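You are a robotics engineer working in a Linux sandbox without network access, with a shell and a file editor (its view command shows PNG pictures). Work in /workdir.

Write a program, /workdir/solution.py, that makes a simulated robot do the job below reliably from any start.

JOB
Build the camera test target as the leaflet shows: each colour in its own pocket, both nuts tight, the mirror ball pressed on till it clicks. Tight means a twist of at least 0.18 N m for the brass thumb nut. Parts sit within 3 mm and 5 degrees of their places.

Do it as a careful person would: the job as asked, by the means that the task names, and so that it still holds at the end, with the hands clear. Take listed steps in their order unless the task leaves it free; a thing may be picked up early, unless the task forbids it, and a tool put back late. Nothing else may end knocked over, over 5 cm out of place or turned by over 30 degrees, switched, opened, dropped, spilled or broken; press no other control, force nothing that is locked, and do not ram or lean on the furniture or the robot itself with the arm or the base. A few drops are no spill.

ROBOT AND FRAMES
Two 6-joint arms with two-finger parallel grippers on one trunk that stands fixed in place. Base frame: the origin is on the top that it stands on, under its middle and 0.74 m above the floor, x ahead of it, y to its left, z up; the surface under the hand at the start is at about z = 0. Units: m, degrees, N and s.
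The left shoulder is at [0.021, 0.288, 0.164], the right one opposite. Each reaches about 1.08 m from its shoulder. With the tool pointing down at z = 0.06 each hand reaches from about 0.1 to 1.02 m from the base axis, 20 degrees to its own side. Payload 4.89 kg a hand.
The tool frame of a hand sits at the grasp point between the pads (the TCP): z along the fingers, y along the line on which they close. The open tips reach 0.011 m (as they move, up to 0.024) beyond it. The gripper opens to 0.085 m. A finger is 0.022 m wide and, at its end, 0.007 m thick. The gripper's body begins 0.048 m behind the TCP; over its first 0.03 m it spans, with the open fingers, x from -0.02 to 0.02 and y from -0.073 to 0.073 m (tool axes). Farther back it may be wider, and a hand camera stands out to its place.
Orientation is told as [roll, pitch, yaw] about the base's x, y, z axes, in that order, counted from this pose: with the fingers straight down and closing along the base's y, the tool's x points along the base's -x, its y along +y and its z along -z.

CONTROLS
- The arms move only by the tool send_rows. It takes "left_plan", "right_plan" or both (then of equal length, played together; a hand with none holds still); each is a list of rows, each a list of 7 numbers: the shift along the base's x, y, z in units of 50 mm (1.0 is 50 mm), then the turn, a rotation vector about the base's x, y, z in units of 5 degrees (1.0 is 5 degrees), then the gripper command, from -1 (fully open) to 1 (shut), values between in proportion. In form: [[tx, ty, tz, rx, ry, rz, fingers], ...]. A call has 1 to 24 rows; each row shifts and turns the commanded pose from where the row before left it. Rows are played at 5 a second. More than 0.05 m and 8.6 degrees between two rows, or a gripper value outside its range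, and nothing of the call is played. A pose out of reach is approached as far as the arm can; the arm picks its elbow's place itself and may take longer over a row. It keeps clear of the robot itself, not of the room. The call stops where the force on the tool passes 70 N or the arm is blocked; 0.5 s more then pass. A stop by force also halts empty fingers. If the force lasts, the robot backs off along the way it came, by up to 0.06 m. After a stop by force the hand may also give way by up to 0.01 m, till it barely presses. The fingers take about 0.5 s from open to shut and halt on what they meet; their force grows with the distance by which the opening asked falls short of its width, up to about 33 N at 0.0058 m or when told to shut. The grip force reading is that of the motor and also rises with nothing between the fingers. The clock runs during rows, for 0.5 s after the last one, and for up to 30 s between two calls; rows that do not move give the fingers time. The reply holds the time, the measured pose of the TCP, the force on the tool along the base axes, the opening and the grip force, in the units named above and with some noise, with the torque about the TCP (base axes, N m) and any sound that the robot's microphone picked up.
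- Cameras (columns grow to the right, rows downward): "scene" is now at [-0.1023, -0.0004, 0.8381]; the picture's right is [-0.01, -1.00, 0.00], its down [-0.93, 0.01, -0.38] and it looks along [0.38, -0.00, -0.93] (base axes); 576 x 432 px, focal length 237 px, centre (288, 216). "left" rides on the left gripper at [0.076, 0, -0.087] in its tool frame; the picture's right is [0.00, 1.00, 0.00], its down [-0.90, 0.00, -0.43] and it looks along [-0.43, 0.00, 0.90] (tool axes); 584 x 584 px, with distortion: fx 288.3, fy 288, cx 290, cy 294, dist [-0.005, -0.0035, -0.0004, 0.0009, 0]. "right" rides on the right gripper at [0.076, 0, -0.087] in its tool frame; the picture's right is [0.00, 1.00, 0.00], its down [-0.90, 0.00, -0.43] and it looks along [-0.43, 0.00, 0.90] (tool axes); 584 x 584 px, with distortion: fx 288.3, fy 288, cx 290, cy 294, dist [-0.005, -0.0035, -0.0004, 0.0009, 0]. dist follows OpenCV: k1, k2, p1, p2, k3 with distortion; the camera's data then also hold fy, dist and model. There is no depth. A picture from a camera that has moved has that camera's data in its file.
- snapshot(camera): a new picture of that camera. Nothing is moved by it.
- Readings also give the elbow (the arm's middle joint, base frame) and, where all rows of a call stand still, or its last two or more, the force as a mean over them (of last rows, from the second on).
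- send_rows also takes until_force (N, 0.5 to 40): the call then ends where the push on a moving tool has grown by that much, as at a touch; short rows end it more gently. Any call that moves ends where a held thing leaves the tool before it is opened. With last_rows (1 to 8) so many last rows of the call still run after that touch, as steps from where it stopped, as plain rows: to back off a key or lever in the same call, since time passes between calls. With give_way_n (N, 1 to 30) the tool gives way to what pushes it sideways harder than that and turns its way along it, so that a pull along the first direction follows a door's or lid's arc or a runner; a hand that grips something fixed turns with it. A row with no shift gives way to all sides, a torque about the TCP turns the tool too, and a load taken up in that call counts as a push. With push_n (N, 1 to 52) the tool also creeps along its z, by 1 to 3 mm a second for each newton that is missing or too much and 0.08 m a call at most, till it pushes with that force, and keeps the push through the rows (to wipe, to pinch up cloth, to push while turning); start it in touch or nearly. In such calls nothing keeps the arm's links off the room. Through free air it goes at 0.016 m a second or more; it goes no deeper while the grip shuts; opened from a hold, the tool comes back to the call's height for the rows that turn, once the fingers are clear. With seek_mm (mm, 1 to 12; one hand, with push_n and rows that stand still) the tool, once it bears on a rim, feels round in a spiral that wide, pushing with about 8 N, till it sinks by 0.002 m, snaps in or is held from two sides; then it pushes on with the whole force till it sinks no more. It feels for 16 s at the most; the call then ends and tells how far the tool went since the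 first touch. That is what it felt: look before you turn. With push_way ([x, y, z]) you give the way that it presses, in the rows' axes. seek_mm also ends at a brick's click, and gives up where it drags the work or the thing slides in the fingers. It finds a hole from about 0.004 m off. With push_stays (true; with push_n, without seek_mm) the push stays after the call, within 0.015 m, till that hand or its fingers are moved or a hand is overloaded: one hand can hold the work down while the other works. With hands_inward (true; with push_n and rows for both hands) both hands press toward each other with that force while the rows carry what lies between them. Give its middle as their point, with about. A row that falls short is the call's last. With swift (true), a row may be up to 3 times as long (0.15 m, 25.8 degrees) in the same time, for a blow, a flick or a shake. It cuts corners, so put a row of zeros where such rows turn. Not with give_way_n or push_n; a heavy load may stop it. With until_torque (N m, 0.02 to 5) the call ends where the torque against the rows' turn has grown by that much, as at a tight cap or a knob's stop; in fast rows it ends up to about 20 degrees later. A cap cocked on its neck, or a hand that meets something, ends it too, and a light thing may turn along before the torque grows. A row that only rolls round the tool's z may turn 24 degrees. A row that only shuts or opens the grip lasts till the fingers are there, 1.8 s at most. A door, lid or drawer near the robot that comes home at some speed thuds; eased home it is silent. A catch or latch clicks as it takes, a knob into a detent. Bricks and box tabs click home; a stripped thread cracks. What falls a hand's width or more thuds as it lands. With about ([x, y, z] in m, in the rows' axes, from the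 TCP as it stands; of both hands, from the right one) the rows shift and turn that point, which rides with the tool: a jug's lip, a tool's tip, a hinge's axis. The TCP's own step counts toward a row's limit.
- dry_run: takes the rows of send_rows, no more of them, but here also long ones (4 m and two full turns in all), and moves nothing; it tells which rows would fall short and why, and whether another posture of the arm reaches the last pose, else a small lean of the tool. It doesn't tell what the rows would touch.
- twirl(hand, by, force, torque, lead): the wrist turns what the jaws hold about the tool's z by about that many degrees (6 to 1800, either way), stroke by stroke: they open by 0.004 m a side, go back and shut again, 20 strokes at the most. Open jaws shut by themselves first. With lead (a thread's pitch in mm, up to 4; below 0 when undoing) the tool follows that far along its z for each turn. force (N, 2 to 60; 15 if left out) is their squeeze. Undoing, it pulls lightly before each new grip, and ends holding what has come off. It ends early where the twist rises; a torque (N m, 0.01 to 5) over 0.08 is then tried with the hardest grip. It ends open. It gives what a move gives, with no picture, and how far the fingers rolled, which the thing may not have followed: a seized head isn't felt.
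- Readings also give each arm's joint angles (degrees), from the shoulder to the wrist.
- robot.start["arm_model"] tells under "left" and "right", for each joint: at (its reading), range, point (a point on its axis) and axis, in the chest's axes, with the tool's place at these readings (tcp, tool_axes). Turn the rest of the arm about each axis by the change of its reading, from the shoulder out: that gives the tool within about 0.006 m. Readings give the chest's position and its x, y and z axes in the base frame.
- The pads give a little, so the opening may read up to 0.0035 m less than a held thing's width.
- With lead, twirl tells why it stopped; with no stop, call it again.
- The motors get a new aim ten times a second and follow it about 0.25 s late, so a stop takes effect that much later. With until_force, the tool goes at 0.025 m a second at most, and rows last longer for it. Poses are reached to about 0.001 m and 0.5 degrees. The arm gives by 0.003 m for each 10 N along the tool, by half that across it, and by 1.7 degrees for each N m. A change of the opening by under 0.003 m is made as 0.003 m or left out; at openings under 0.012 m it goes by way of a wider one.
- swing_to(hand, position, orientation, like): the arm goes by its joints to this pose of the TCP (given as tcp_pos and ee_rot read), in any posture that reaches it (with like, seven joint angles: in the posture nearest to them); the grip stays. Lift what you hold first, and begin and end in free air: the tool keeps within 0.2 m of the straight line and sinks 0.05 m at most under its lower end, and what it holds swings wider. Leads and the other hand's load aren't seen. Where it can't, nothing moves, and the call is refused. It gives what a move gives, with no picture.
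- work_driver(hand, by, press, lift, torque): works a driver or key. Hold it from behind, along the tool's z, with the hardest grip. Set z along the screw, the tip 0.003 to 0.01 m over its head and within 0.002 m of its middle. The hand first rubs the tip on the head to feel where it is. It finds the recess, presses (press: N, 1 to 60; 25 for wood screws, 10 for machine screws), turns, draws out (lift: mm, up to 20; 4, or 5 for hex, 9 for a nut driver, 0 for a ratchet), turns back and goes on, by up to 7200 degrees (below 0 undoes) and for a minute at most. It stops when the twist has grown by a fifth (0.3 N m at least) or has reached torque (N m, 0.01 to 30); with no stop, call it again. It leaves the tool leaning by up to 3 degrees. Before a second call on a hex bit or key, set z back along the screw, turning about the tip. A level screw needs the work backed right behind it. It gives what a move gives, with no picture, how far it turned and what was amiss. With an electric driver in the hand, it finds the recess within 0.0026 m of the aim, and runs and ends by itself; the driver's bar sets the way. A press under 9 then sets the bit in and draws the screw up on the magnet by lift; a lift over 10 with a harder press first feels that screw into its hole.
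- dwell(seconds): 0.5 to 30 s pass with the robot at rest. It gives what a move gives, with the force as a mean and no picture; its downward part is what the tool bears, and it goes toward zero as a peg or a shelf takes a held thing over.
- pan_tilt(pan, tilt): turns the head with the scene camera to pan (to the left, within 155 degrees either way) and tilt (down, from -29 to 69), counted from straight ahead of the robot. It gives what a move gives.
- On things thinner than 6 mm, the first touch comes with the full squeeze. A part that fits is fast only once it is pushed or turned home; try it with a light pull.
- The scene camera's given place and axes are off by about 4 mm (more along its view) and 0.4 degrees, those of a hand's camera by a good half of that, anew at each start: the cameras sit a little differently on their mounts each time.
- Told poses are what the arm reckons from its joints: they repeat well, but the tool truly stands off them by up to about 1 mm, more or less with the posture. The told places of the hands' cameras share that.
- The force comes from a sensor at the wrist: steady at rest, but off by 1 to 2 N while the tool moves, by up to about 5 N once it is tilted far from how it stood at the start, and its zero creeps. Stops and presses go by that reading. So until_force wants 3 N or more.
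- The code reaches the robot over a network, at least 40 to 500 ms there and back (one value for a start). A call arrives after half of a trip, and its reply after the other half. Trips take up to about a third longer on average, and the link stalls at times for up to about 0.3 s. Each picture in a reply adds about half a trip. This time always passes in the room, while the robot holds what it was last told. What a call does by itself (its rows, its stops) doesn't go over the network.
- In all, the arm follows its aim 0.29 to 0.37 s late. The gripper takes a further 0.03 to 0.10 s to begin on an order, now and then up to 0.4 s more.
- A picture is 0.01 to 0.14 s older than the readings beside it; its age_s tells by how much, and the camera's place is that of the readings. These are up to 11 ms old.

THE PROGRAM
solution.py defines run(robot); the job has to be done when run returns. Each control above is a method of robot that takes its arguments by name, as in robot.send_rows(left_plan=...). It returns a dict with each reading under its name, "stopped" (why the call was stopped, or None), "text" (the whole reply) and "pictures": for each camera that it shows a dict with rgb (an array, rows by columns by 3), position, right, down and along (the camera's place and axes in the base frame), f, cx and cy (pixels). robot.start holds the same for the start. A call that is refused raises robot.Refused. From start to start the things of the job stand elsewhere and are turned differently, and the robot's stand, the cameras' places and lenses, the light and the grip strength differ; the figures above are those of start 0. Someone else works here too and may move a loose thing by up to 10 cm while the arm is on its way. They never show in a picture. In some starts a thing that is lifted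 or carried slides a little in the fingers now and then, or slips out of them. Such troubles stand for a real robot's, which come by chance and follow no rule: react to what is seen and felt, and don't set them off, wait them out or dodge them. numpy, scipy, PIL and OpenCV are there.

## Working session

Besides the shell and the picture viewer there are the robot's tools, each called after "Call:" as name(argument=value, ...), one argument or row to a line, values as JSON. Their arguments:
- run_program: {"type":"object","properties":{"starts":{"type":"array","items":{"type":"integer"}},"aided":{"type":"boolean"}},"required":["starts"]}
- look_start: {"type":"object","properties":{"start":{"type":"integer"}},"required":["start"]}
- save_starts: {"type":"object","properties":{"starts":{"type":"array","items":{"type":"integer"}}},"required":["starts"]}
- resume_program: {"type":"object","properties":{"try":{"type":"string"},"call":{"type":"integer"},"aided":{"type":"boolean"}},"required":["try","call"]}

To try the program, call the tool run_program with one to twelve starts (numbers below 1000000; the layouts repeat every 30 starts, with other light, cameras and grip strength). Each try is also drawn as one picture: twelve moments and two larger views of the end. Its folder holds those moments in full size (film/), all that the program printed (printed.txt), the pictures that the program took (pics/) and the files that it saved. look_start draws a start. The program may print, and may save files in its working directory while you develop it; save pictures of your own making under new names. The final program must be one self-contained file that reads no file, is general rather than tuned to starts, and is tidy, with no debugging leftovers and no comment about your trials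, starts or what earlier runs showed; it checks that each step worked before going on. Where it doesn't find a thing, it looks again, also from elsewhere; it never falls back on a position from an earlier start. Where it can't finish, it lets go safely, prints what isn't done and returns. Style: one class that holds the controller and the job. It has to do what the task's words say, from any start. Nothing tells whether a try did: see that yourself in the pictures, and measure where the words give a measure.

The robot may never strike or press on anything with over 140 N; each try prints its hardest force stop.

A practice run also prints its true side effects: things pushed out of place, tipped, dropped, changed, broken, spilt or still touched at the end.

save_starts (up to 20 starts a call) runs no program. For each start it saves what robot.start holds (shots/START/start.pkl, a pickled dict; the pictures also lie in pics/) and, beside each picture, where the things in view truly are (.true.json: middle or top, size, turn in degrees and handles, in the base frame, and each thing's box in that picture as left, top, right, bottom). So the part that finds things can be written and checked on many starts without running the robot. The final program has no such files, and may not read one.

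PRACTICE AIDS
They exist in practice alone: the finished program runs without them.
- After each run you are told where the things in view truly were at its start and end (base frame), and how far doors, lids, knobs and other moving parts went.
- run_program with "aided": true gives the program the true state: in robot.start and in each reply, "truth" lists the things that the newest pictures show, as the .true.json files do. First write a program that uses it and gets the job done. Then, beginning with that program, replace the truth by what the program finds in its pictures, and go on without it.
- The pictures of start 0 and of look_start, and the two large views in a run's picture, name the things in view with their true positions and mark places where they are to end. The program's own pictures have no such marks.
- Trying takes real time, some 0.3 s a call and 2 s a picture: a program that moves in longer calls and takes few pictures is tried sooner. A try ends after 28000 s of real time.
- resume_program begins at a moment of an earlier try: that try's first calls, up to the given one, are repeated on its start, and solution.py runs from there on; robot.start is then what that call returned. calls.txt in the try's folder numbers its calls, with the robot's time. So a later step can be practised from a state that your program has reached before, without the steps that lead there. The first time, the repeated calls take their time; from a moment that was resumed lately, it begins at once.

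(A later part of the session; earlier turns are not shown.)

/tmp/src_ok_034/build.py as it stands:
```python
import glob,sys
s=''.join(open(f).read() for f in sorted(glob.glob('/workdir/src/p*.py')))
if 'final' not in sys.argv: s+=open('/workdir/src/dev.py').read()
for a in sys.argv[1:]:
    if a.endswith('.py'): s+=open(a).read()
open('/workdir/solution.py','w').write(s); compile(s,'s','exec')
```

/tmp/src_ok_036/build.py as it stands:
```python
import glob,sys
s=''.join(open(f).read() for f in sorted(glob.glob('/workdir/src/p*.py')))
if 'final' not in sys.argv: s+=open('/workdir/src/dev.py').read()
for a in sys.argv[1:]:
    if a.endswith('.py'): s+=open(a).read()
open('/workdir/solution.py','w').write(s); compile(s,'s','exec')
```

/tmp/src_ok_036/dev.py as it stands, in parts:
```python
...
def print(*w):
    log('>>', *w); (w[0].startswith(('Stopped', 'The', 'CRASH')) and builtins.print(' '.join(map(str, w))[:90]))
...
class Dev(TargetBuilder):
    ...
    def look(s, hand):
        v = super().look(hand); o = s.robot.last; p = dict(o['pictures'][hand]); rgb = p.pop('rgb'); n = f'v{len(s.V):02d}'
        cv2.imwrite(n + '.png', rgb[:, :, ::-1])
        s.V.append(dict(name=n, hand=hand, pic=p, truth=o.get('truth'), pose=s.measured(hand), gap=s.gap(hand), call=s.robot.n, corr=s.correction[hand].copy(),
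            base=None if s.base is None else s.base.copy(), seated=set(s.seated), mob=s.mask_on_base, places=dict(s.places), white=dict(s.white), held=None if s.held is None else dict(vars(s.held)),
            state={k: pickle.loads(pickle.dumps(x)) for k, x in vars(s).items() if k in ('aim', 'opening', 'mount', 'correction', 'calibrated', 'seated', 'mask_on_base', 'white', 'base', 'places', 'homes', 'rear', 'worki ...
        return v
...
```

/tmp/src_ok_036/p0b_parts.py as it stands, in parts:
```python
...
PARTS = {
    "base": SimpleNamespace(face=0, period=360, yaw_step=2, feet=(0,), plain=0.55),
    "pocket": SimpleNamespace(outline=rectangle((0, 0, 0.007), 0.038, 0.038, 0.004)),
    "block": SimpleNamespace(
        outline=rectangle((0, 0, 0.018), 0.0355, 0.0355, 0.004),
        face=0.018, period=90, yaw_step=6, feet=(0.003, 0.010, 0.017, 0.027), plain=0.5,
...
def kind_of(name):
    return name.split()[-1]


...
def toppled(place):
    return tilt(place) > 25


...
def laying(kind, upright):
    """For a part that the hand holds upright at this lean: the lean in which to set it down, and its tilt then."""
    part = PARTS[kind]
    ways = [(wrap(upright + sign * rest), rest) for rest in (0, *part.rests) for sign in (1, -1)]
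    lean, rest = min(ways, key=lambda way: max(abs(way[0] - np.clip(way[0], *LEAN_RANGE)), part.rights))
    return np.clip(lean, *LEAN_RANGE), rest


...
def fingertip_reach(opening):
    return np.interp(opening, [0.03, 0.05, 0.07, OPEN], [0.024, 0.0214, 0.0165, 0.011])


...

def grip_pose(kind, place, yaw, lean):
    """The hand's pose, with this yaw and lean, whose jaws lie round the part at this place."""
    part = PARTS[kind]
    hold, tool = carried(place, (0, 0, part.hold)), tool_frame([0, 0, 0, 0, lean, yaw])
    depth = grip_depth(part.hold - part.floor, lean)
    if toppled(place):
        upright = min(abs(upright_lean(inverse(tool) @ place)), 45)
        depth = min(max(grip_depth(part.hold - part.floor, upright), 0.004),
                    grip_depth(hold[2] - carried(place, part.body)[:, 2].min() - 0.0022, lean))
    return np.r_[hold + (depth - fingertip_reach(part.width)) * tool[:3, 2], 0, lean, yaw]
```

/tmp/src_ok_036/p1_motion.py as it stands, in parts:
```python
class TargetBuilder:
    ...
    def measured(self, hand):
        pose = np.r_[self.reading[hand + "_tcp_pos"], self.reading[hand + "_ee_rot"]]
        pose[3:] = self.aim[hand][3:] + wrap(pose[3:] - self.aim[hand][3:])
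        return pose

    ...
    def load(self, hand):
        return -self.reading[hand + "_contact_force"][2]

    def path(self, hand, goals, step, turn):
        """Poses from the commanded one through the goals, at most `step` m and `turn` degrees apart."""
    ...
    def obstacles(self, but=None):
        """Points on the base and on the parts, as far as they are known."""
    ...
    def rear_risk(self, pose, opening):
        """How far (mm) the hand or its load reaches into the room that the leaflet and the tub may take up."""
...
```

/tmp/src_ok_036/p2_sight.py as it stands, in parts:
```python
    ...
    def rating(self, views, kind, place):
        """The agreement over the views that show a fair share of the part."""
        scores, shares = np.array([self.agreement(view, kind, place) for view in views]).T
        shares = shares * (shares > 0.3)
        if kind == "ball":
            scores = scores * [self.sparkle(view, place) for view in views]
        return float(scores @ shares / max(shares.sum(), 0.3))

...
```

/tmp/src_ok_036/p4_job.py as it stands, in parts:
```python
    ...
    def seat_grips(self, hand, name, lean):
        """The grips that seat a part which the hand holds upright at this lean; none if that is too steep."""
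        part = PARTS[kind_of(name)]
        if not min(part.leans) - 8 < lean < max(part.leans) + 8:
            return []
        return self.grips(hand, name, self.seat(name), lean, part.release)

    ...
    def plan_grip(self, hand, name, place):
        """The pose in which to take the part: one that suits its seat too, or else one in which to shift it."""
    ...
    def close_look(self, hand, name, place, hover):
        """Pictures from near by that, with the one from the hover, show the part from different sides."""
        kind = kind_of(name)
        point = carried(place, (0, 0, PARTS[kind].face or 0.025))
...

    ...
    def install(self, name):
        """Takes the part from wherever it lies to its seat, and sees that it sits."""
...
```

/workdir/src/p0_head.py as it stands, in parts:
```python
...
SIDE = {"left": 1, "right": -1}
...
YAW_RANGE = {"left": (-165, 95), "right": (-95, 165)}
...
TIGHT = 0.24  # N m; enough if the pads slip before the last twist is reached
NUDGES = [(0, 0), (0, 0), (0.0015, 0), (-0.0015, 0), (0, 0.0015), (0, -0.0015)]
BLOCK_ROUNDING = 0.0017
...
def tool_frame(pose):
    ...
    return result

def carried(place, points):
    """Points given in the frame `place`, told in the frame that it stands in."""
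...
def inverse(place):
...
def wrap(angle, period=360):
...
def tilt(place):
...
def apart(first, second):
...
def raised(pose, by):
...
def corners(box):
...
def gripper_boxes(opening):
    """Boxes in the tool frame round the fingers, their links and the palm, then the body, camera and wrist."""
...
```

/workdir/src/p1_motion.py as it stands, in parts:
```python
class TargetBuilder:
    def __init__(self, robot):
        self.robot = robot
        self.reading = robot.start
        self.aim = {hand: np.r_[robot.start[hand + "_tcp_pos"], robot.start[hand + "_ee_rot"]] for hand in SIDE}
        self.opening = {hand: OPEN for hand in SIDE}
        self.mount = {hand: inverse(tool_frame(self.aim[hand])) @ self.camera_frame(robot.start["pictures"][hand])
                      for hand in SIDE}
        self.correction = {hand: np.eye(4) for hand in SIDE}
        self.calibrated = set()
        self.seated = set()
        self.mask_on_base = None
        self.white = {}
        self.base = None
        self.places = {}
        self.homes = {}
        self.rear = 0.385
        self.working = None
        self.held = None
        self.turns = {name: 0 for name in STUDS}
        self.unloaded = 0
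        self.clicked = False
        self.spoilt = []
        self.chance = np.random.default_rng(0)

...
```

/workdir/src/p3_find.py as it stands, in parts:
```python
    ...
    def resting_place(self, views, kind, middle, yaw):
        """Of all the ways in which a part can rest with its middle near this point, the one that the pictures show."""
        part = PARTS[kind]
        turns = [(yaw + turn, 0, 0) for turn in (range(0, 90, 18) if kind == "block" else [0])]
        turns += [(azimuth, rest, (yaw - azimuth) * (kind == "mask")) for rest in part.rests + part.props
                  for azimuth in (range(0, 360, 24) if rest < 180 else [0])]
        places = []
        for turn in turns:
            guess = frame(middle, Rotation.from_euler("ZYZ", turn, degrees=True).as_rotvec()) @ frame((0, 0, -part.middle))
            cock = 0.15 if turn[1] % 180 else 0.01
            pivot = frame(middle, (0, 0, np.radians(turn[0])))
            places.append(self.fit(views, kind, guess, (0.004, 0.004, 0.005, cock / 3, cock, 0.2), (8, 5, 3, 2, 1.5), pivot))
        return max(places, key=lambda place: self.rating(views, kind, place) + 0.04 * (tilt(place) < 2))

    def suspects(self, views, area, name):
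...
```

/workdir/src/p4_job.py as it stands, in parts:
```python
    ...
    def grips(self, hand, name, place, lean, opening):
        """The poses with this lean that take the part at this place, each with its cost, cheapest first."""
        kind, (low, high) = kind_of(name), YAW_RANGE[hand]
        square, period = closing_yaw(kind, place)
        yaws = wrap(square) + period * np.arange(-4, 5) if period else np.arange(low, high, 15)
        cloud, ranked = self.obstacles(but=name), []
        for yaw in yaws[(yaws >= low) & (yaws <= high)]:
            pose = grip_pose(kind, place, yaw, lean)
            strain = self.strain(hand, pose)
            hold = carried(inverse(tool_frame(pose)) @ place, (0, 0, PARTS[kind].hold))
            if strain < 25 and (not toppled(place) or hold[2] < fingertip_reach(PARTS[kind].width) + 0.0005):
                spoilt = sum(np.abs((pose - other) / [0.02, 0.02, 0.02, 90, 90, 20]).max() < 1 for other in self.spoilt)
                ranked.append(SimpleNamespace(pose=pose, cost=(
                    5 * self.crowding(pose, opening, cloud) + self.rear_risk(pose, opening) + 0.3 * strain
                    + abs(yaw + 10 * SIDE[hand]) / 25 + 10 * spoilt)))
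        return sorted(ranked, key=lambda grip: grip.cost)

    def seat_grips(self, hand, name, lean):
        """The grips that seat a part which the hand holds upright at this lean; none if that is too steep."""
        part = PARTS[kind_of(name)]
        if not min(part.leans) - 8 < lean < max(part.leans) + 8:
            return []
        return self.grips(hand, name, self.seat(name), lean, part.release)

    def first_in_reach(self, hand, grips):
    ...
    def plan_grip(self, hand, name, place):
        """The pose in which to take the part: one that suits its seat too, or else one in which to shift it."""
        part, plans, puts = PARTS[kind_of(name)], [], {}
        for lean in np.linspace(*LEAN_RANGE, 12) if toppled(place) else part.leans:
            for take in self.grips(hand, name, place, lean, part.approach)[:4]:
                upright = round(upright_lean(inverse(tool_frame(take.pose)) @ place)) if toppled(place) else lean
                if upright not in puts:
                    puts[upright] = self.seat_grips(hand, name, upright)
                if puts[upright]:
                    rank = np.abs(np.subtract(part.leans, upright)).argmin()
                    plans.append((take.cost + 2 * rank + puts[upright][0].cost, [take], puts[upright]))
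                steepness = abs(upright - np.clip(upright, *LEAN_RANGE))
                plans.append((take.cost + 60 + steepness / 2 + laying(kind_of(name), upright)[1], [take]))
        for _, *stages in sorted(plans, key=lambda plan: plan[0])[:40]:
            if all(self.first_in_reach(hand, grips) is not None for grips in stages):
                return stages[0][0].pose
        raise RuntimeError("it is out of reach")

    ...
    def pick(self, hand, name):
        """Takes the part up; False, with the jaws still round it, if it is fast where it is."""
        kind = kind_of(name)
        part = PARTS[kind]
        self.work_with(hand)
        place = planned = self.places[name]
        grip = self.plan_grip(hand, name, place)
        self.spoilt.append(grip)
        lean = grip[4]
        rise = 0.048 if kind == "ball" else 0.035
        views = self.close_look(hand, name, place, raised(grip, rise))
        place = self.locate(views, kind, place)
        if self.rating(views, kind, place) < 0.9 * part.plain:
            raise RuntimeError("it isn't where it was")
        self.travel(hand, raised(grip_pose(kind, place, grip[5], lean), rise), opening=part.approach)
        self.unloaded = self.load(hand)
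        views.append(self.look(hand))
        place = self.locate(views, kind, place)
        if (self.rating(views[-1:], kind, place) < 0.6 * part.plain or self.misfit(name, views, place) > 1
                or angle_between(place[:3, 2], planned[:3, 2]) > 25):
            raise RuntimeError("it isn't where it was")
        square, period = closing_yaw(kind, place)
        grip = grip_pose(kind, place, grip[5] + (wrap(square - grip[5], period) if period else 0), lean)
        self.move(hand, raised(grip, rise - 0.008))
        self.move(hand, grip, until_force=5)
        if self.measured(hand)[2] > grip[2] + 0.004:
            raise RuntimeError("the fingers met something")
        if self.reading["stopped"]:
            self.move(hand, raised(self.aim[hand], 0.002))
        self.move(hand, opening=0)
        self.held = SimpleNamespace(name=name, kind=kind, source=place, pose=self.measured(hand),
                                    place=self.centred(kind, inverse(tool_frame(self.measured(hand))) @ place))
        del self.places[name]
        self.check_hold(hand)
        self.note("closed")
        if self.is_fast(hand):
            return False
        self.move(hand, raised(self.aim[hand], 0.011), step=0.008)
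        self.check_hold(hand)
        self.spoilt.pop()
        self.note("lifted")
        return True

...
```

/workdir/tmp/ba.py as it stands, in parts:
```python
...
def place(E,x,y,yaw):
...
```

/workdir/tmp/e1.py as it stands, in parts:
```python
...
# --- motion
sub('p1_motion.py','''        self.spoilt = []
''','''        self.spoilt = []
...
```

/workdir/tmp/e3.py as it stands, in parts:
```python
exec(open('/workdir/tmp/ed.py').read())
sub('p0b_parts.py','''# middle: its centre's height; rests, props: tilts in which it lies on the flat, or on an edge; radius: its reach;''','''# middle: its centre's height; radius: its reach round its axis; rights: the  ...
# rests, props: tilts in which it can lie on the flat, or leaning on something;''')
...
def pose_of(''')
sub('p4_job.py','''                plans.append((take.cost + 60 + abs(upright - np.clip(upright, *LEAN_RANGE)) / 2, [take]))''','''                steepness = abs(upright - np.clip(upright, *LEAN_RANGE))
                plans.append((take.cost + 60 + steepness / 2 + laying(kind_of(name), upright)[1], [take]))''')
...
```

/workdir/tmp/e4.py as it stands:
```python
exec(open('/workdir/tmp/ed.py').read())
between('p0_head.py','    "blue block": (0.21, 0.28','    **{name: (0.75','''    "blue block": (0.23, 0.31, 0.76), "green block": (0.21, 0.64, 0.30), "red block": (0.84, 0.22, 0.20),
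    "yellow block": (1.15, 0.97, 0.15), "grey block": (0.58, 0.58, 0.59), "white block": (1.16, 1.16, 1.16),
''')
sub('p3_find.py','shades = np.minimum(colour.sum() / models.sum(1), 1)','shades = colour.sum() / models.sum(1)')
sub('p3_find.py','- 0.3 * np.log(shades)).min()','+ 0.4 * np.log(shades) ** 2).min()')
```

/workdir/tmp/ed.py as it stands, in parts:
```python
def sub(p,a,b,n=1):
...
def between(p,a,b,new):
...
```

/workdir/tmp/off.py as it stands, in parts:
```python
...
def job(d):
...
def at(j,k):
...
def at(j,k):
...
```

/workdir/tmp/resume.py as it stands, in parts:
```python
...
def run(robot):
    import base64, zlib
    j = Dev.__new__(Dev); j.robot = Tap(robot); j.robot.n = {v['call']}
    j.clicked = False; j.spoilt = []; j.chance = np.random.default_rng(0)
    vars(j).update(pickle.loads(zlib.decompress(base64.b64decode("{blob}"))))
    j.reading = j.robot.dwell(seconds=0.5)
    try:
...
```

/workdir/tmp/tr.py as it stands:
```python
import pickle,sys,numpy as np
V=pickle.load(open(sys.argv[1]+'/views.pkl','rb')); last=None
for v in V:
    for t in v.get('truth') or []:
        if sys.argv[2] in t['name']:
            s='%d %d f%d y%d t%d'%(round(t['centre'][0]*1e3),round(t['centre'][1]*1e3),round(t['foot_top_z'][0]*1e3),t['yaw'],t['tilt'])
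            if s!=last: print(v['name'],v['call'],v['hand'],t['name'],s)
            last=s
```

View /workdir/tmp/a.png

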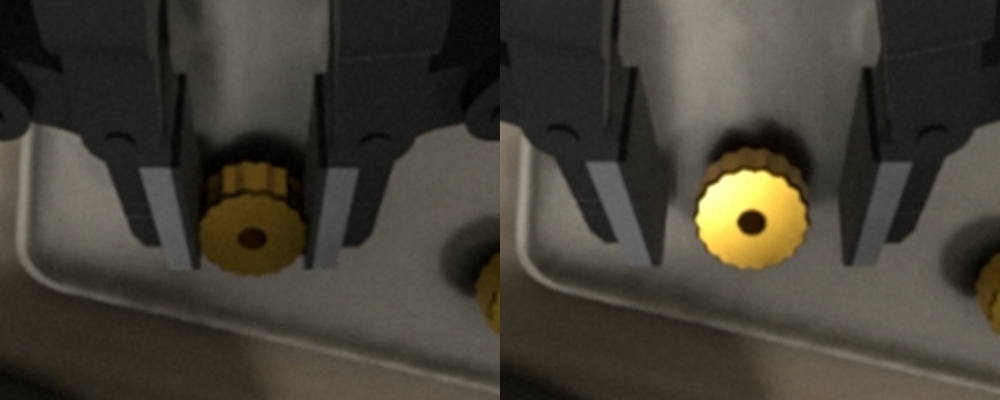

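```bash
cd /workdir && cat tmp/ed.py && cat > tmp/e5.py <<'E'
import sys; sys.path.insert(0,'/workdir/tmp')
from ed import *
sub('p0b_parts.py','''def grip_pose(kind, place, yaw, lean):
    """The hand's pose, with this yaw and lean, whose jaws lie round the part at this place."""''','''def grip_pose(kind, place, yaw, lean, deepest=np.inf):
    """The hand's pose, with this yaw and lean, whose jaws lie round the part at this place."""''')
sub('p0b_parts.py','''    return np.r_[hold + (depth - fingertip_reach(part.width)) * tool[:3, 2], 0, lean, yaw]
''','''    return np.r_[hold + (min(depth, deepest) - fingertip_reach(part.width)) * tool[:3, 2], 0, lean, yaw]


def fingertip_level(pose, opening):
    return carried(tool_frame(pose), corners(gripper_boxes(opening)[0]))[:, 2].min()
''')
sub('p0_head.py','''NUDGES =''','''SHALLOW = 0.002  # how far the fingertips pass the point that they hold, where there is no room for more
NUDGES =''')
sub('p1_motion.py','''        self.spoilt = []
''','''        self.tried = []
        self.snags = []
''')
between('p4_job.py','''        cloud, ranked = self.obstacles(but=name), []''','''    def seat_grips(''','''        cloud, ranked = self.obstacles(but=name), []
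        snags = [snag for snag in self.snags if apart(snag.place, place) < 0.02]
        for yaw, deepest in itertools.product(yaws[(yaws >= low) & (yaws <= high)], [np.inf] + [SHALLOW] * bool(snags)):
            pose = grip_pose(kind, place, yaw, lean, deepest)
            strain = self.strain(hand, pose)
            hold = carried(inverse(tool_frame(pose)) @ place, (0, 0, part.hold))
            if strain > 25 or (toppled(place) and hold[2] > fingertip_reach(part.width) + 0.0005):
                continue
            crowding = max(self.crowding(pose, width, cloud) for width in (opening, part.width))
            alike = [other for other in self.tried if np.abs((pose - other) / [0.02, 0.02, 0.02, 90, 90, 20]).max() < 1]
            repeats = len(alike) + sum(abs(other[4] - lean) < 4 for other in alike)
            snagged = sum(abs(wrap(yaw - snag.yaw, 180)) < 20 and fingertip_level(pose, part.width) < snag.level
                          for snag in snags)
            cost = (5 * crowding + self.rear_risk(pose, opening) + 0.3 * strain + abs(yaw + 10 * SIDE[hand]) / 25
                    + 7 * repeats + 100 * snagged + 15 * (deepest == SHALLOW))
            ranked.append(SimpleNamespace(pose=pose, deepest=deepest, cost=cost))
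        return sorted(ranked, key=lambda grip: grip.cost)

''')
sub('p4_job.py','''        kind, (low, high) = kind_of(name), YAW_RANGE[hand]
''','''        kind, (low, high) = kind_of(name), YAW_RANGE[hand]
        part = PARTS[kind]
''')
sub('p4_job.py','''"""The pose in which to take the part: one that suits its seat too, or else one in which to shift it."""''','''"""The grip in which to take the part: one that suits its seat too, or else one in which to shift it."""''')
sub('p4_job.py','take.cost + 60 + steepness / 2 + laying(kind_of(name), upright)[1], [take]','take.cost + 60 + min(steepness, 20) + steepness / 2 + laying(kind_of(name), upright)[1], [take]')
sub('p4_job.py','return stages[0][0].pose','return stages[0][0]')
sub('p4_job.py','''        grip = self.plan_grip(hand, name, place)
        self.spoilt.append(grip)
        lean = grip[4]
        rise = 0.048 if kind == "ball" else 0.035
        views = self.close_look(hand, name, place, raised(grip, rise))
''','''        plan = self.plan_grip(hand, name, place)
        self.tried.append(plan.pose)
        lean, yaw = plan.pose[4:]
        rise = 0.048 if kind == "ball" else 0.035
        views = self.close_look(hand, name, place, raised(plan.pose, rise))
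''')
sub('p4_job.py','grip_pose(kind, place, grip[5], lean), rise)','grip_pose(kind, place, yaw, lean), rise)')
sub('p4_job.py','grip = grip_pose(kind, place, grip[5] + (wrap(square - grip[5], period) if period else 0), lean)','grip = grip_pose(kind, place, yaw + (wrap(square - yaw, period) if period else 0), lean, plan.deepest)')
sub('p4_job.py','''        if self.measured(hand)[2] > grip[2] + 0.004:
''','''        if self.measured(hand)[2] > grip[2] + 0.004:
            level = fingertip_level(self.measured(hand), part.approach)
            self.snags.append(SimpleNamespace(place=place, yaw=grip[5], level=level))
''')
sub('p4_job.py','''        self.spoilt.pop()
''','''        if not toppled(place):
            self.tried.pop()
''')
sub('p3_find.py','''        return max(places, key=lambda place: self.rating(views, kind, place) + 0.04 * (tilt(place) < 2))
''','''        sunk = [carried(place, part.body)[:, 2].min() < -0.006 for place in places]
        ratings = [self.rating(views, kind, place) + 0.04 * (tilt(place) < 2) for place in places]
        return places[np.argmax(np.subtract(ratings, sunk))]
''')
sub('dev.py',"'spoilt', 'chance'","'tried', 'snags', 'chance'")
E
python3 tmp/e5.py && sed -i 's/j.spoilt = \[\]/j.tried = []; j.snags = []/' tmp/resume.py && grep -n spoilt src/*.py; python3 src/build.py && cat > tmp/c2.py <<'E'
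j.places.pop('ball', None); j.install('ball')
E
python3 tmp/resume.py runs/037_start101 135 tmp/c2.py
```

```text
def sub(p,a,b,n=1):
    p='/workdir/src/'+p; s=open(p).read(); assert s.count(a)>=1,(p,a); open(p,'w').write(s.replace(a,b) if n==0 else s.replace(a,b,n))
def between(p,a,b,new):
    p='/workdir/src/'+p; s=open(p).read(); i=s.index(a); k=s.index(b,i); open(p,'w').write(s[:i]+new+s[k:])
call 645
```

Call:
resume_program(
  try="037_start101",
  call=645,
  aided=true,
)

```text
start 101: the program ran to its end; ended at 1170 s after 161 calls; force stops 0; side effects: none; picture: runs/041_start101/film.png
truly, at the start (base frame, m): target base middle [0.256, 0.031, 0.02], turned -91.0 degrees; red block middle [0.21, -0.263, 0.013], turned -89.0 degrees; green block middle [0.29, -0.338, 0.013], turned -89.0 degrees; blue block middle [0.209, -0.187, 0.013], turned -89.0 degrees; white block middle [0.266, -0.263, 0.013], turned -78.0 degrees; grey block middle [0.21, -0.339, 0.013], turned -89.0 degrees; yellow block middle [0.289, -0.186, 0.013], turned -89.0 degrees; window mask middle [0.298, 0.315, 0.025], turned -90.0 degrees; brass thumb nut middle [0.196, 0.39, 0.012], turned -90.0 degrees; brass thumb nut middle [0.196, 0.32, 0.012], turned -90.0 degrees; mirror ball middle [0.192, 0.245, 0.035], turned -90.0 degrees; target leaflet middle [0.481, 0.024, 0.133], turned -90.0 degrees; yellow t-shirt middle [0.518, -0.371, 0.036], its own corners (two of the hem, then the upper outer ends) [[0.439, -0.375, 0.005], [0.511, -0.367, 0.005], [0.567, -0.469, 0.005], [0.463, -0.294, 0.005]], the middle of its top edge [0.602, -0.394, 0.009], 20% lying open; blue washing tub middle [0.515, -0.38, 0.043], turned -90.0 degrees; folded blue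 t-shirt middle [0.535, 0.485, 0.031], turned -89.0 degrees; folded red t-shirt middle [0.545, 0.489, 0.01], turned -91.0 degrees
truly, at the end (base frame, m): target base middle [0.255, 0.032, 0.02], turned -91.0 degrees; red block middle [0.26, 0.088, 0.019], turned -91.0 degrees; green block middle [0.259, 0.032, 0.019], turned -1.0 degrees; blue block middle [0.258, -0.024, 0.019], turned -91.0 degrees; white block middle [0.204, 0.089, 0.019], turned 179.0 degrees; grey block middle [0.203, 0.033, 0.019], turned -91.0 degrees; yellow block middle [0.202, -0.022, 0.019], turned -91.0 degrees; window mask middle [0.23, 0.033, 0.038], turned -91.0 degrees; brass thumb nut middle [0.233, 0.136, 0.046], turned 84.0 degrees; brass thumb nut middle [0.229, -0.072, 0.046], turned -18.0 degrees; mirror ball middle [0.321, 0.03, 0.059], turned 142.0 degrees; target leaflet middle [0.517, 0.025, 0.133], turned -92.0 degrees; block tray middle [0.25, -0.263, 0.006], turned -89.0 degrees; mask tray middle [0.259, 0.315, 0.008], turned -90.0 degrees; yellow t-shirt middle [0.518, -0.371, 0.036], its own corners (two of the hem, then the upper outer ends) [[0.439, -0.375, 0.005], [0.511, -0.367, 0.005], [0.567, -0.469, 0.005], [0.463, -0.294, 0.005]], the middle of its top edge [0.602, -0.394, 0.009], 20% lying open; blue washing tub middle [0.515, -0.38, 0.043], turned -90.0 degrees
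```

```bash
cd /workdir && cat runs/041_start101/log.txt | cut -c1-200 | head -60
```

```text
   [655 962s v2] found {'ball': [235, 131, -19, 0]}
   [669 982s v5] spot [ 305.16 -107.89   17.21] 0.17 [ 264.31 -112.05   11.03    6.99   77.77] az 8 T(294 -108 f-16 y125 t77)
>> ball: the fingers met something
   [703 1024s v11] found {'ball': [305, -106, -23, 0]}
   [712 1043s v14] spot [ 304.72 -106.43   19.21] 0.12 [ 264.28 -112.07   11.02    6.53   77.08] az 7 T(294 -108 f-16 y125 t77)
   [727 1073s v17]   pull 1.0
   [728 1074s v17] picked True ball left [ 264.28 -111.69   11.23    6.53   77.92] pose [0.4 7.3] 0.0395
>> ball: it has to be set upright first
   [743 1092s v20] found {'ball': [288, -187, -25, 0]}
   [773 1118s v23] spot [ 287.55 -186.54   19.13] 0.16 [ 252.66 -165.64   14.96  -29.41   76.67] az -30 T(279 -181 f-12 y89 t77)
   [789 1147s v26]   pull 0.7
   [790 1148s v26] picked True ball left [ 252.52 -165.58   14.76  -29.33   77.02] pose [ 35.6 -29.7] 0.0395
   [794 1153s v27]   held [ 1.25  0.94  0.44  0.7  -1.2  -0.  ] r0.71 [320.58  31.7   54.98 -15.1    1.58] T(319 32 f54 y142 t1)
   [794 1153s v27]   base [ 0.47  1.43  0.56  0.02 -0.01 -0.02] 0.68 0.71 goal [ -0.92 -40.24 -14.4 ]
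   [797 1158s v27]   above 2.3 err [ 0.67  0.32  1.69 -0.08 -0.26 -0.  ] F [1.4, -0.6, 0.8]
      HEARD 798 ['heard: snap']
   [806 1170s v29]   sits ball True [-0.06  0.59 -0.26 -0.08 -0.19  0.01] r0.64 T(321 30 f28 y142 t0)
```

```bash
cd /workdir && python3 tmp/tr.py runs/037_start101 leaflet; python3 tmp/tr.py runs/041_start101 leaflet; cat > tmp/mv.py <<'E'
import pickle,sys,numpy as np
for d in sys.argv[1:]:
    V=pickle.load(open(d+'/views.pkl','rb')); first={}; out={}
    for v in V:
        for t in v.get('truth') or []:
            n=t['name']
            if any(k in n for k in('leaflet','tray','tub','shirt','base')):
                first.setdefault(n,t); m=np.linalg.norm(np.subtract(t['centre'],first[n]['centre']))*1e3; y=abs((t['yaw']-first[n]['yaw']+90)%180-90)
                if m>6 or y>3:
                    if n not in out or m>out[n][1]+2: out[n]=(v['name'],round(m),round(y))
    if out: print(d,out)
E
python3 tmp/mv.py runs/03[3-7]_*
```

```text
v00 9 left target leaflet 481 24 f0 y-90 t0
v153 739 left target leaflet 497 25 f0 y-91 t0
v154 746 left target leaflet 518 26 f0 y-93 t0
v00 649 left target leaflet 481 24 f0 y-90 t0
v08 690 left target leaflet 497 25 f0 y-92 t0
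v09 697 left target leaflet 517 25 f0 y-92 t0Traceback (most recent call last):
  File "/workdir/tmp/mv.py", line 8, in <module>
    first.setdefault(n,t); m=np.linalg.norm(np.subtract(t['centre'],first[n]['centre']))*1e3; y=abs((t['yaw']-first[n]['yaw']+90)%180-90)
                                                                                                     ~^^^^^^^
KeyError: 'yaw'
```

```bash
cd /workdir && sed -i "s/t\['yaw'\]-first\[n\]\['yaw'\]/t.get('yaw',0)-first[n].get('yaw',0)/" tmp/mv.py && python3 tmp/mv.py runs/03[3-7]_*; cat > tmp/t6.py <<'E'
exec(open('/workdir/tmp/off.py').read())
j=job('runs/041_start101')
for k in range(5,11):
    at(j,k); p=j.V[k]['pose']; print(k,p*[1e3,1e3,1e3,1,1,1],j.rear,j.rear_risk(p,.06), j.rear_risk(raised(p,-.048),.06))
print([t for t in j.V[0]['truth'] if 'leaflet' in t['name']])
E
python3 tmp/t6.py
```

```text
runs/037_start101 {'target leaflet': ('v154', 37, 3)}
runs/037_start98 {'mask tray': ('v157', 21, 2)}
5 [367.9 -88.9 133.5 -30.  -15.  -49.8] 0.385 0 13.354180786729293
6 [ 241.9 -145.8  131.2   29.9  -29.9  -50.1] 0.385 0 0
7 [ 357.7 -181.    98.6   45.1    0.    10.1] 0.385 0 11.964793199703506
8 [ 311.6 -105.6   74.9    0.    44.3    7.4] 0.385 35.140169677702225 83.14016967770222
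9 [308.3  39.  148.7  -0.1   0.1   8. ] 0.385 0 0
10 [320.3  -9.5 319.8  -0.2  -0.2   0. ] 0.385 0 0
[{'name': 'target leaflet', 'centre': [0.481, 0.024, 0.133], 'size': [0.42, 0.193, 0.265], 'yaw': -90.0, 'tilt': 0, 'foot_top_z': [0.0, 0.265]}]
```

```bash
cd /workdir && cat > tmp/t6.py <<'E'
exec(open('/workdir/tmp/off.py').read())
for d in sorted(glob.glob('runs/03[3-7]_*')):
    j=job(d); out={}
    for k,v in enumerate(j.V):
        s=v['state']; j.rear=s['rear']; j.held=None
        r=j.rear_risk(v['pose'],v['gap'])
        if s['held'] is not None:
            r1=j.rear_risk(s['held'].pose,v['gap']); 
            if r1>4: out['pick '+s['held'].name[:5]]=round(r1)
            r=j.rear_risk(raised(v['pose'],-.03),v['gap'])
            if r>4: out['put '+s['held'].name[:5]]=round(r)
        elif r>10: out[k]=round(r)
    L=j.V[0]['truth']; L=[t for t in L if 'leaflet' in t['name']]
    print(d[5:],'%.3f'%j.rear, '%.3f'%(L[0]['centre'][0]-.0965) if L else '',out)
E
python3 tmp/t6.py
```

```text
033_start19 0.385 0.447 {}
033_start21 0.385 0.468 {}
034_start12 0.429 0.447 {}
034_start17 0.439 0.504 {}
034_start18 0.386 0.457 {}
034_start20 0.385 0.415 {}
035_start82 0.432 0.487 {}
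035_start83 0.471 0.503 {}
035_start84 0.435 0.457 {}
035_start85 0.479 0.484 {}
035_start86 0.385 0.429 {}
035_start87 0.413 0.457 {}
035_start88 0.438 0.479 {}
035_start89 0.422 0.482 {}
036_start90 0.385 0.421 {}
036_start91 0.385 0.471 {}
036_start92 0.387 0.424 {}
036_start93 0.446 0.494 {}
036_start94 0.475 0.484 {}
036_start95 0.432 0.451 {}
036_start96 0.432 0.484 {}
036_start97 0.385 0.450 {}
037_start100 0.393 0.510 {}
037_start101 0.385 0.384 {153: 36, 162: 36, 171: 35, 180: 35, 189: 35, 198: 35, 225: 34, 243: 36, 252: 36, 261: 36}
037_start98 0.409 0.493 {}
037_start99 0.385 0.495 {'pick yello': 9}
```

```bash
cd /workdir && python3 - <<'E'
import json,glob,numpy as np
R=[]
for s in range(30):
    T={}
    for f in glob.glob(f'shots/{s}/pics/*.true.json'):
        L=json.load(open(f)); L=L if isinstance(L,list) else L.get('things',L)
        for t in L: T[t['name']]=t
    b=T['target base']; a=np.radians(b['yaw']); far=b['centre'][0]+abs(.118*np.cos(a))+abs(.09*np.sin(a))
    l=T['target leaflet']; la=np.radians(l['yaw']); lf=l['centre'][0]-abs(.21*np.cos(la))-abs(.0965*np.sin(la))
    tub=T.get('blue washing tub',{}).get('centre',[0,0])
    R.append((round(lf,3),s,round(far,3),round(lf-far,3),round(l['centre'][1],2),l['yaw'],tub[0],tub[1]))
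for r in sorted(R)[:12]: print(r)
print(sorted(r[3] for r in R)); print(sorted(r[6] for r in R))
E
```

```text
(np.float64(0.384), 11, np.float64(0.348), np.float64(0.036), 0.02, -90.0, 0.515, -0.38)
(np.float64(0.389), 2, np.float64(0.361), np.float64(0.028), -0.06, -80.0, 0.515, -0.48)
(np.float64(0.398), 20, np.float64(0.332), np.float64(0.066), 0.07, -95.0, 0.515, -0.38)
(np.float64(0.401), 26, np.float64(0.292), np.float64(0.109), 0.01, -98.0, 0.515, -0.38)
(np.float64(0.404), 0, np.float64(0.326), np.float64(0.078), 0.04, -95.0, 0.515, -0.38)
(np.float64(0.428), 7, np.float64(0.328), np.float64(0.1), 0.07, -84.0, 0.515, -0.38)
(np.float64(0.429), 12, np.float64(0.404), np.float64(0.024), 0.02, -85.0, 0.515, -0.38)
(np.float64(0.429), 19, np.float64(0.344), np.float64(0.085), 0.01, -85.0, 0.515, -0.38)
(np.float64(0.43), 16, np.float64(0.334), np.float64(0.096), 0.07, -88.0, 0.515, -0.38)
(np.float64(0.432), 27, np.float64(0.388), np.float64(0.043), 0.03, -97.0, 0.565, -0.43)
(np.float64(0.443), 1, np.float64(0.357), np.float64(0.087), -0.02, -98.0, 0.565, -0.43)
(np.float64(0.443), 5, np.float64(0.404), np.float64(0.039), 0.02, -92.0, 0.515, -0.38)
[np.float64(0.018), np.float64(0.024), np.float64(0.024), np.float64(0.028), np.float64(0.033), np.float64(0.036), np.float64(0.039), np.float64(0.041), np.float64(0.043), np.float64(0.047), np.float64(0.052), np.float64(0.055), np.float64(0.061), np.float64(0.066), np.float64(0.07), np.float64(0.076), np.float64(0.078), np.float64(0.078), np.float64(0.085), np.float64(0.087), np.float64(0.093), np.float64(0.093), np.float64(0.096), np.float64(0.1), np.float64(0.101), np.float64(0.109), np.float64(0.112), np.float64(0.139), np.float64(0.141), np.float64(0.15)]
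[0.515, 0.515, 0.515, 0.515, 0.515, 0.515, 0.515, 0.515, 0.515, 0.515, 0.515, 0.565, 0.565, 0.565, 0.565, 0.565, 0.565, 0.565, 0.565, 0.565, 0.565, 0.565, 0.565, 0.565, 0.565, 0.565, 0.565, 0.565, 0.565, 0.565]
```

```bash
cd /workdir && cat > tmp/e6.py <<'E'
import sys; sys.path.insert(0,'/workdir/tmp')
from ed import *
sub('p4_job.py','''            strain = self.strain(hand, pose)
''','''            strain, risk = self.strain(hand, pose), self.rear_risk(pose, opening)
''')
sub('p4_job.py','if strain > 25 or (toppled','if max(strain, risk) > 25 or (toppled')
sub('p4_job.py','(5 * crowding + self.rear_risk(pose, opening) + 0.3 * strain','(5 * crowding + risk * (1 + risk / 4) + 0.3 * strain')
E
python3 tmp/e6.py && python3 src/build.py tmp/x_drop.py
```

```text
(no output)
```

Call:
run_program(
  starts=[101,102,103,104,105,106],
  aided=true,
)

```text
start 101: the program ran to its end; ended at 1155 s after 772 calls; force stops 0; side effects: none; picture: runs/042_start101/film.png
truly, at the start (base frame, m): target base middle [0.256, 0.031, 0.02], turned -91.0 degrees; red block middle [0.21, -0.263, 0.013], turned -89.0 degrees; green block middle [0.29, -0.338, 0.013], turned -89.0 degrees; blue block middle [0.209, -0.187, 0.013], turned -89.0 degrees; white block middle [0.266, -0.263, 0.013], turned -78.0 degrees; grey block middle [0.21, -0.339, 0.013], turned -89.0 degrees; yellow block middle [0.289, -0.186, 0.013], turned -89.0 degrees; window mask middle [0.298, 0.315, 0.025], turned -90.0 degrees; brass thumb nut middle [0.196, 0.39, 0.012], turned -90.0 degrees; brass thumb nut middle [0.196, 0.32, 0.012], turned -90.0 degrees; mirror ball middle [0.192, 0.245, 0.035], turned -90.0 degrees; target leaflet middle [0.481, 0.024, 0.133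], turned -90.0 degrees; yellow t-shirt middle [0.518, -0.371, 0.036], its own corners (two of the hem, then the upper outer ends) [[0.439, -0.375, 0.005], [0.511, -0.367, 0.005], [0.567, -0.469, 0.005], [0.463, -0.294, 0.005]], the middle of its top edge [0.602, -0.394, 0.009], 20% lying open; blue washing tub middle [0.515, -0.38, 0.043], turned -90.0 degrees; folded blue t-shirt middle [0.535, 0.485, 0.031], turned -89.0 degrees; folded red t-shirt middle [0.545, 0.489, 0.01], turned -91.0 degrees
truly, at the end (base frame, m): target base middle [0.255, 0.032, 0.02], turned -91.0 degrees; red block middle [0.26, 0.088, 0.019], turned -92.0 degrees; green block middle [0.259, 0.032, 0.019], turned 179.0 degrees; blue block middle [0.258, -0.024, 0.019], turned -91.0 degrees; white block middle [0.204, 0.09, 0.019], turned -91.0 degrees; grey block middle [0.203, 0.033, 0.019], turned -91.0 degrees; yellow block middle [0.202, -0.023, 0.019], turned -91.0 degrees; window mask middle [0.23, 0.033, 0.038], turned -91.0 degrees; brass thumb nut middle [0.233, 0.136, 0.046], turned 58.0 degrees; brass thumb nut middle [0.228, -0.072, 0.046], turned 27.0 degrees; mirror ball middle [0.321, 0.03, 0.059], turned -60.0 degrees; folded blue t-shirt middle [0.535, 0.485, 0.031], turned -89.0 degrees; folded red t-shirt middle [0.545, 0.489, 0.01], turned -91.0 degrees; yellow t-shirt middle [0.518, -0.371, 0.036], its own corners (two of the hem, then the upper outer ends) [[0.439, -0.375, 0.005], [0.511, -0.367, 0.005], [0.567, -0.469, 0.005], [0.463, -0.294, 0.005]], the middle of its top edge [0.602, -0.394, 0.009], 20% lying open; blue washing tub middle [0.515, -0.38, 0.043], turned -90.0 degrees; mask tray middle [0.26, 0.315, 0.008], turned -90.0 degrees
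The camera test target is built.

start 102: the program ran to its end; ended at 1253 s after 772 calls; force stops 0; side effects: none; picture: runs/042_start102/film.png
truly, at the start (base frame, m): target base middle [0.261, 0.029, 0.02], turned -22.0 degrees; red block middle [0.239, -0.234, 0.013], turned 4.0 degrees; green block middle [0.309, -0.327, 0.013], turned -92.0 degrees; blue block middle [0.234, -0.172, 0.013], turned -92.0 degrees; white block middle [0.3, -0.232, 0.013], turned -72.0 degrees; grey block middle [0.229, -0.324, 0.013], turned -92.0 degrees; yellow block middle [0.313, -0.175, 0.013], turned -92.0 degrees; window mask middle [0.293, 0.314, 0.025], turned -89.0 degrees; brass thumb nut middle [0.19, 0.387, 0.012], turned -89.0 degrees; brass thumb nut middle [0.191, 0.317, 0.012], turned -89.0 degrees; mirror ball middle [0.188, 0.242, 0.035], turned -89.0 degrees; target leaflet middle [0.543, 0.021, 0.133], turned -85.0 degrees; yellow t-shirt middle [0.518, -0.371, 0.036], its own corners (two of the hem, then the upper outer ends) [[0.439, -0.375, 0.005], [0.511, -0.367, 0.005], [0.567, -0.469, 0.005], [0.463, -0.294, 0.005]], the middle of its top edge [0.602, -0.394, 0.009], 20% lying open; blue washing tub middle [0.515, -0.38, 0.043], turned -90.0 degrees; folded blue t-shirt middle [0.535, 0.485, 0.031], turned -89.0 degrees; folded red t-shirt middle [0.545, 0.489, 0.01], turned -91.0 degrees
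truly, at the end (base frame, m): target base middle [0.261, 0.029, 0.02], turned -22.0 degrees; red block middle [0.21, 0.054, 0.019], turned -22.0 degrees; green block middle [0.263, 0.033, 0.019], turned -112.0 degrees; blue block middle [0.314, 0.012, 0.019], turned -112.0 degrees; white block middle [0.19, 0.002, 0.019], turned 159.0 degrees; grey block middle [0.242, -0.02, 0.019], turned -112.0 degrees; yellow block middle [0.294, -0.04, 0.019], turned 158.0 degrees; window mask middle [0.252, 0.007, 0.038], turned -22.0 degrees; brass thumb nut middle [0.155, 0.045, 0.046], turned -108.0 degrees; brass thumb nut middle [0.348, -0.032, 0.046], turned 117.0 degrees; mirror ball middle [0.285, 0.09, 0.059], turned -167.0 degrees; folded blue t-shirt middle [0.535, 0.485, 0.031], turned -89.0 degrees; folded red t-shirt middle [0.545, 0.489, 0.01], turned -91.0 degrees; yellow t-shirt middle [0.518, -0.371, 0.036], its own corners (two of the hem, then the upper outer ends) [[0.439, -0.375, 0.005], [0.511, -0.367, 0.005], [0.567, -0.469, 0.005], [0.463, -0.294, 0.005]], the middle of its top edge [0.602, -0.394, 0.009], 20% lying open; blue washing tub middle [0.515, -0.38, 0.043], turned -90.0 degrees; mask tray middle [0.255, 0.313, 0.008], turned -89.0 degrees
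The camera test target is built.

start 103: the program ran to its end; ended at 1093 s after 663 calls; force stops 0; side effects: none; picture: runs/042_start103/film.png
truly, at the start (base frame, m): target base middle [0.297, 0.086, 0.02], turned 152.0 degrees; red block middle [0.269, -0.196, 0.013], turned -50.0 degrees; green block middle [0.36, -0.282, 0.013], turned -86.0 degrees; blue block middle [0.269, -0.136, 0.013], turned -86.0 degrees; white block middle [0.354, -0.206, 0.013], turned -86.0 degrees; grey block middle [0.28, -0.288, 0.013], turned -86.0 degrees; yellow block middle [0.349, -0.13, 0.013], turned -86.0 degrees; window mask middle [0.348, 0.365, 0.025], turned -90.0 degrees; brass thumb nut middle [0.246, 0.44, 0.012], turned -90.0 degrees; brass thumb nut middle [0.246, 0.37, 0.012], turned -90.0 degrees; mirror ball middle [0.242, 0.295, 0.035], turned -90.0 degrees; yellow t-shirt middle [0.568, -0.321, 0.036], its own corners (two of the hem, then the upper outer ends) [[0.489, -0.325, 0.005], [0.561, -0.317, 0.005], [0.617, -0.419, 0.005], [0.513, -0.244, 0.005]], the middle of its top edge [0.652, -0.344, 0.009], 20% lying open; blue washing tub middle [0.565, -0.33, 0.043], turned -90.0 degrees; target leaflet middle [0.587, 0.057, 0.133], turned -94.0 degrees; block tray middle [0.314, -0.209, 0.006], turned -86.0 degrees; mask tray middle [0.31, 0.365, 0.008], turned -90.0 degrees
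truly, at the end (base frame, m): target base middle [0.297, 0.086, 0.02], turned 153.0 degrees; red block middle [0.346, 0.057, 0.019], turned -117.0 degrees; green block middle [0.296, 0.082, 0.019], turned 152.0 degrees; blue block middle [0.247, 0.108, 0.019], turned 153.0 degrees; white block middle [0.371, 0.107, 0.019], turned -118.0 degrees; grey block middle [0.322, 0.132, 0.019], turned -118.0 degrees; yellow block middle [0.271, 0.158, 0.019], turned -117.0 degrees; window mask middle [0.308, 0.108, 0.038], turned -27.0 degrees; brass thumb nut middle [0.216, 0.155, 0.046], turned -122.0 degrees; brass thumb nut middle [0.401, 0.06, 0.046], turned -153.0 degrees; mirror ball middle [0.267, 0.027, 0.059], turned 176.0 degrees; mask tray middle [0.31, 0.365, 0.008], turned -90.0 degrees; folded blue t-shirt middle [0.585, 0.535, 0.031], turned -89.0 degrees; folded red t-shirt middle [0.595, 0.539, 0.01], turned -91.0 degrees
The camera test target is built.

start 104: the program ran to its end; ended at 1178 s after 845 calls; force stops 0; side effects: none; picture: runs/042_start104/film.png
truly, at the start (base frame, m): target base middle [0.288, 0.001, 0.02], turned 6.0 degrees; red block middle [0.259, -0.298, 0.013], turned 148.0 degrees; green block middle [0.353, -0.37, 0.013], turned -77.0 degrees; blue block middle [0.241, -0.24, 0.013], turned -77.0 degrees; white block middle [0.336, -0.296, 0.013], turned -77.0 degrees; grey block middle [0.275, -0.388, 0.013], turned -77.0 degrees; yellow block middle [0.319, -0.222, 0.013], turned -77.0 degrees; window mask middle [0.351, 0.247, 0.025], turned 86.0 degrees; brass thumb nut middle [0.233, 0.334, 0.012], turned -87.0 degrees; brass thumb nut middle [0.237, 0.264, 0.012], turned -87.0 degrees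; mirror ball middle [0.237, 0.189, 0.035], turned -87.0 degrees; target leaflet middle [0.558, 0.022, 0.133], turned -90.0 degrees; yellow t-shirt middle [0.568, -0.42, 0.036], its own corners (two of the hem, then the upper outer ends) [[0.489, -0.425, 0.005], [0.561, -0.417, 0.005], [0.617, -0.519, 0.005], [0.513, -0.344, 0.005]], the middle of its top edge [0.652, -0.443, 0.009], 20% lying open; blue washing tub middle [0.565, -0.43, 0.043], turned -90.0 degrees; block tray middle [0.297, -0.305, 0.006], turned -77.0 degrees; mask tray middle [0.301, 0.263, 0.008], turned -87.0 degrees
truly, at the end (base frame, m): target base middle [0.288, 0.002, 0.02], turned 5.0 degrees; red block middle [0.232, 0.0, 0.019], turned -174.0 degrees; green block middle [0.288, 0.006, 0.019], turned -85.0 degrees; blue block middle [0.342, 0.011, 0.019], turned -175.0 degrees; white block middle [0.237, -0.056, 0.019], turned -85.0 degrees; grey block middle [0.292, -0.05, 0.019], turned -85.0 degrees; yellow block middle [0.348, -0.045, 0.019], turned -85.0 degrees; window mask middle [0.29, -0.022, 0.038], turned -174.0 degrees; brass thumb nut middle [0.394, -0.013, 0.046], turned -79.0 degrees; brass thumb nut middle [0.186, -0.032, 0.046], turned -153.0 degrees; mirror ball middle [0.282, 0.067, 0.059], turned -98.0 degrees; yellow t-shirt middle [0.568, -0.42, 0.036], its own corners (two of the hem, then the upper outer ends) [[0.489, -0.425, 0.005], [0.561, -0.417, 0.005], [0.617, -0.519, 0.005], [0.513, -0.344, 0.005]], the middle of its top edge [0.652, -0.443, 0.009], 20% lying open; blue washing tub middle [0.565, -0.43, 0.043], turned -90.0 degrees; folded blue t-shirt middle [0.585, 0.436, 0.031], turned -89.0 degrees
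The camera test target is built.

start 105: the program ran to its end; ended at 1762 s after 1044 calls; force stops 0; side effects: none; picture: runs/042_start105/film.png
truly, at the start (base frame, m): target base middle [0.267, 0.079, 0.02], turned -97.0 degrees; red block middle [0.281, -0.209, 0.013], turned -87.0 degrees; green block middle [0.365, -0.281, 0.013], turned -87.0 degrees; blue block middle [0.277, -0.134, 0.013], turned -87.0 degrees; white block middle [0.361, -0.205, 0.013], turned -87.0 degrees; grey block middle [0.285, -0.285, 0.013], turned -87.0 degrees; yellow block middle [0.357, -0.13, 0.013], turned -87.0 degrees; window mask middle [0.363, 0.396, 0.025], turned -104.0 degrees; brass thumb nut middle [0.246, 0.44, 0.012], turned -90.0 degrees; brass thumb nut middle [0.246, 0.37, 0.012], turned -90.0 degrees; mirror ball middle [0.242, 0.295, 0.035], turned -90.0 degrees; yellow t-shirt middle [0.568, -0.321, 0.036], its own corners (two of the hem, then the upper outer ends) [[0.489, -0.325, 0.005], [0.561, -0.317, 0.005], [0.617, -0.419, 0.005], [0.513, -0.244, 0.005]], the middle of its top edge [0.652, -0.344, 0.009], 20% lying open; blue washing tub middle [0.565, -0.33, 0.043], turned -90.0 degrees; folded blue t-shirt middle [0.585, 0.535, 0.031], turned -89.0 degrees; target leaflet middle [0.617, 0.051, 0.133], turned -90.0 degrees; folded red t-shirt middle [0.595, 0.539, 0.01], turned -91.0 degrees
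truly, at the end (base frame, m): target base middle [0.266, 0.079, 0.02], turned -97.0 degrees; red block middle [0.277, 0.135, 0.019], turned -97.0 degrees; green block middle [0.27, 0.078, 0.019], turned -97.0 degrees; blue block middle [0.264, 0.023, 0.019], turned -97.0 degrees; white block middle [0.222, 0.141, 0.019], turned 173.0 degrees; grey block middle [0.215, 0.085, 0.019], turned -96.0 degrees; yellow block middle [0.209, 0.029, 0.019], turned -97.0 degrees; window mask middle [0.243, 0.081, 0.038], turned 83.0 degrees; brass thumb nut middle [0.231, -0.022, 0.046], turned -154.0 degrees; brass thumb nut middle [0.255, 0.185, 0.046], turned -131.0 degrees; mirror ball middle [0.485, 0.12, 0.017], turned 13.0 degrees; mask tray middle [0.31, 0.365, 0.008], turned -90.0 degrees; folded blue t-shirt middle [0.585, 0.535, 0.031], turned -89.0 degrees; folded red t-shirt middle [0.595, 0.539, 0.01], turned -91.0 degrees
Stopped: the ball isn't in its place. Not done: the mirror ball pressed on.

start 106: the program ran to its end; ended at 1701 s after 1172 calls; force stops 0; side effects: none; picture: runs/042_start106/film.png
truly, at the start (base frame, m): target base middle [0.242, 0.041, 0.02], turned -89.0 degrees; red block middle [0.223, -0.26, 0.013], turned -90.0 degrees; green block middle [0.303, -0.336, 0.013], turned -90.0 degrees; blue block middle [0.223, -0.184, 0.013], turned -90.0 degrees; white block middle [0.303, -0.26, 0.013], turned -90.0 degrees; grey block middle [0.223, -0.336, 0.013], turned -90.0 degrees; yellow block middle [0.303, -0.184, 0.013], turned -90.0 degrees; window mask middle [0.314, 0.366, 0.024], turned -103.0 degrees; brass thumb nut middle [0.196, 0.39, 0.012], turned -90.0 degrees; brass thumb nut middle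 [0.196, 0.32, 0.012], turned -90.0 degrees; mirror ball middle [0.192, 0.245, 0.035], turned -90.0 degrees; yellow t-shirt middle [0.518, -0.371, 0.036], its own corners (two of the hem, then the upper outer ends) [[0.439, -0.375, 0.005], [0.511, -0.367, 0.005], [0.567, -0.469, 0.005], [0.463, -0.294, 0.005]], the middle of its top edge [0.602, -0.394, 0.009], 20% lying open; blue washing tub middle [0.515, -0.38, 0.043], turned -90.0 degrees; target leaflet middle [0.534, 0.07, 0.133], turned -88.0 degrees; folded blue t-shirt middle [0.535, 0.485, 0.031], turned -89.0 degrees; block tray middle [0.263, -0.26, 0.006], turned -90.0 degrees
truly, at the end (base frame, m): target base middle [0.242, 0.042, 0.02], turned -89.0 degrees; red block middle [0.245, 0.098, 0.019], turned -90.0 degrees; green block middle [0.246, 0.042, 0.019], turned -89.0 degrees; blue block middle [0.247, -0.015, 0.019], turned -89.0 degrees; white block middle [0.189, 0.097, 0.019], turned -89.0 degrees; grey block middle [0.19, 0.041, 0.019], turned -89.0 degrees; yellow block middle [0.191, -0.015, 0.019], turned -89.0 degrees; window mask middle [0.218, 0.042, 0.038], turned 91.0 degrees; brass thumb nut middle [0.216, 0.145, 0.046], turned -98.0 degrees; brass thumb nut middle [0.22, -0.063, 0.046], turned -63.0 degrees; mirror ball middle [0.281, 0.183, 0.026], turned 51.0 degrees; folded blue t-shirt middle [0.535, 0.485, 0.031], turned -89.0 degrees; folded red t-shirt middle [0.545, 0.489, 0.01], turned -91.0 degrees; yellow t-shirt middle [0.518, -0.371, 0.036], its own corners (two of the hem, then the upper outer ends) [[0.439, -0.375, 0.005], [0.511, -0.367, 0.005], [0.567, -0.469, 0.005], [0.463, -0.294, 0.005]], the middle of its top edge [0.602, -0.394, 0.009], 20% lying open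; blue washing tub middle [0.515, -0.38, 0.043], turned -90.0 degrees; mask tray middle [0.262, 0.318, 0.008], turned -90.0 degrees
Stopped: the ball isn't in its place. Not done: the mirror ball pressed on.
```

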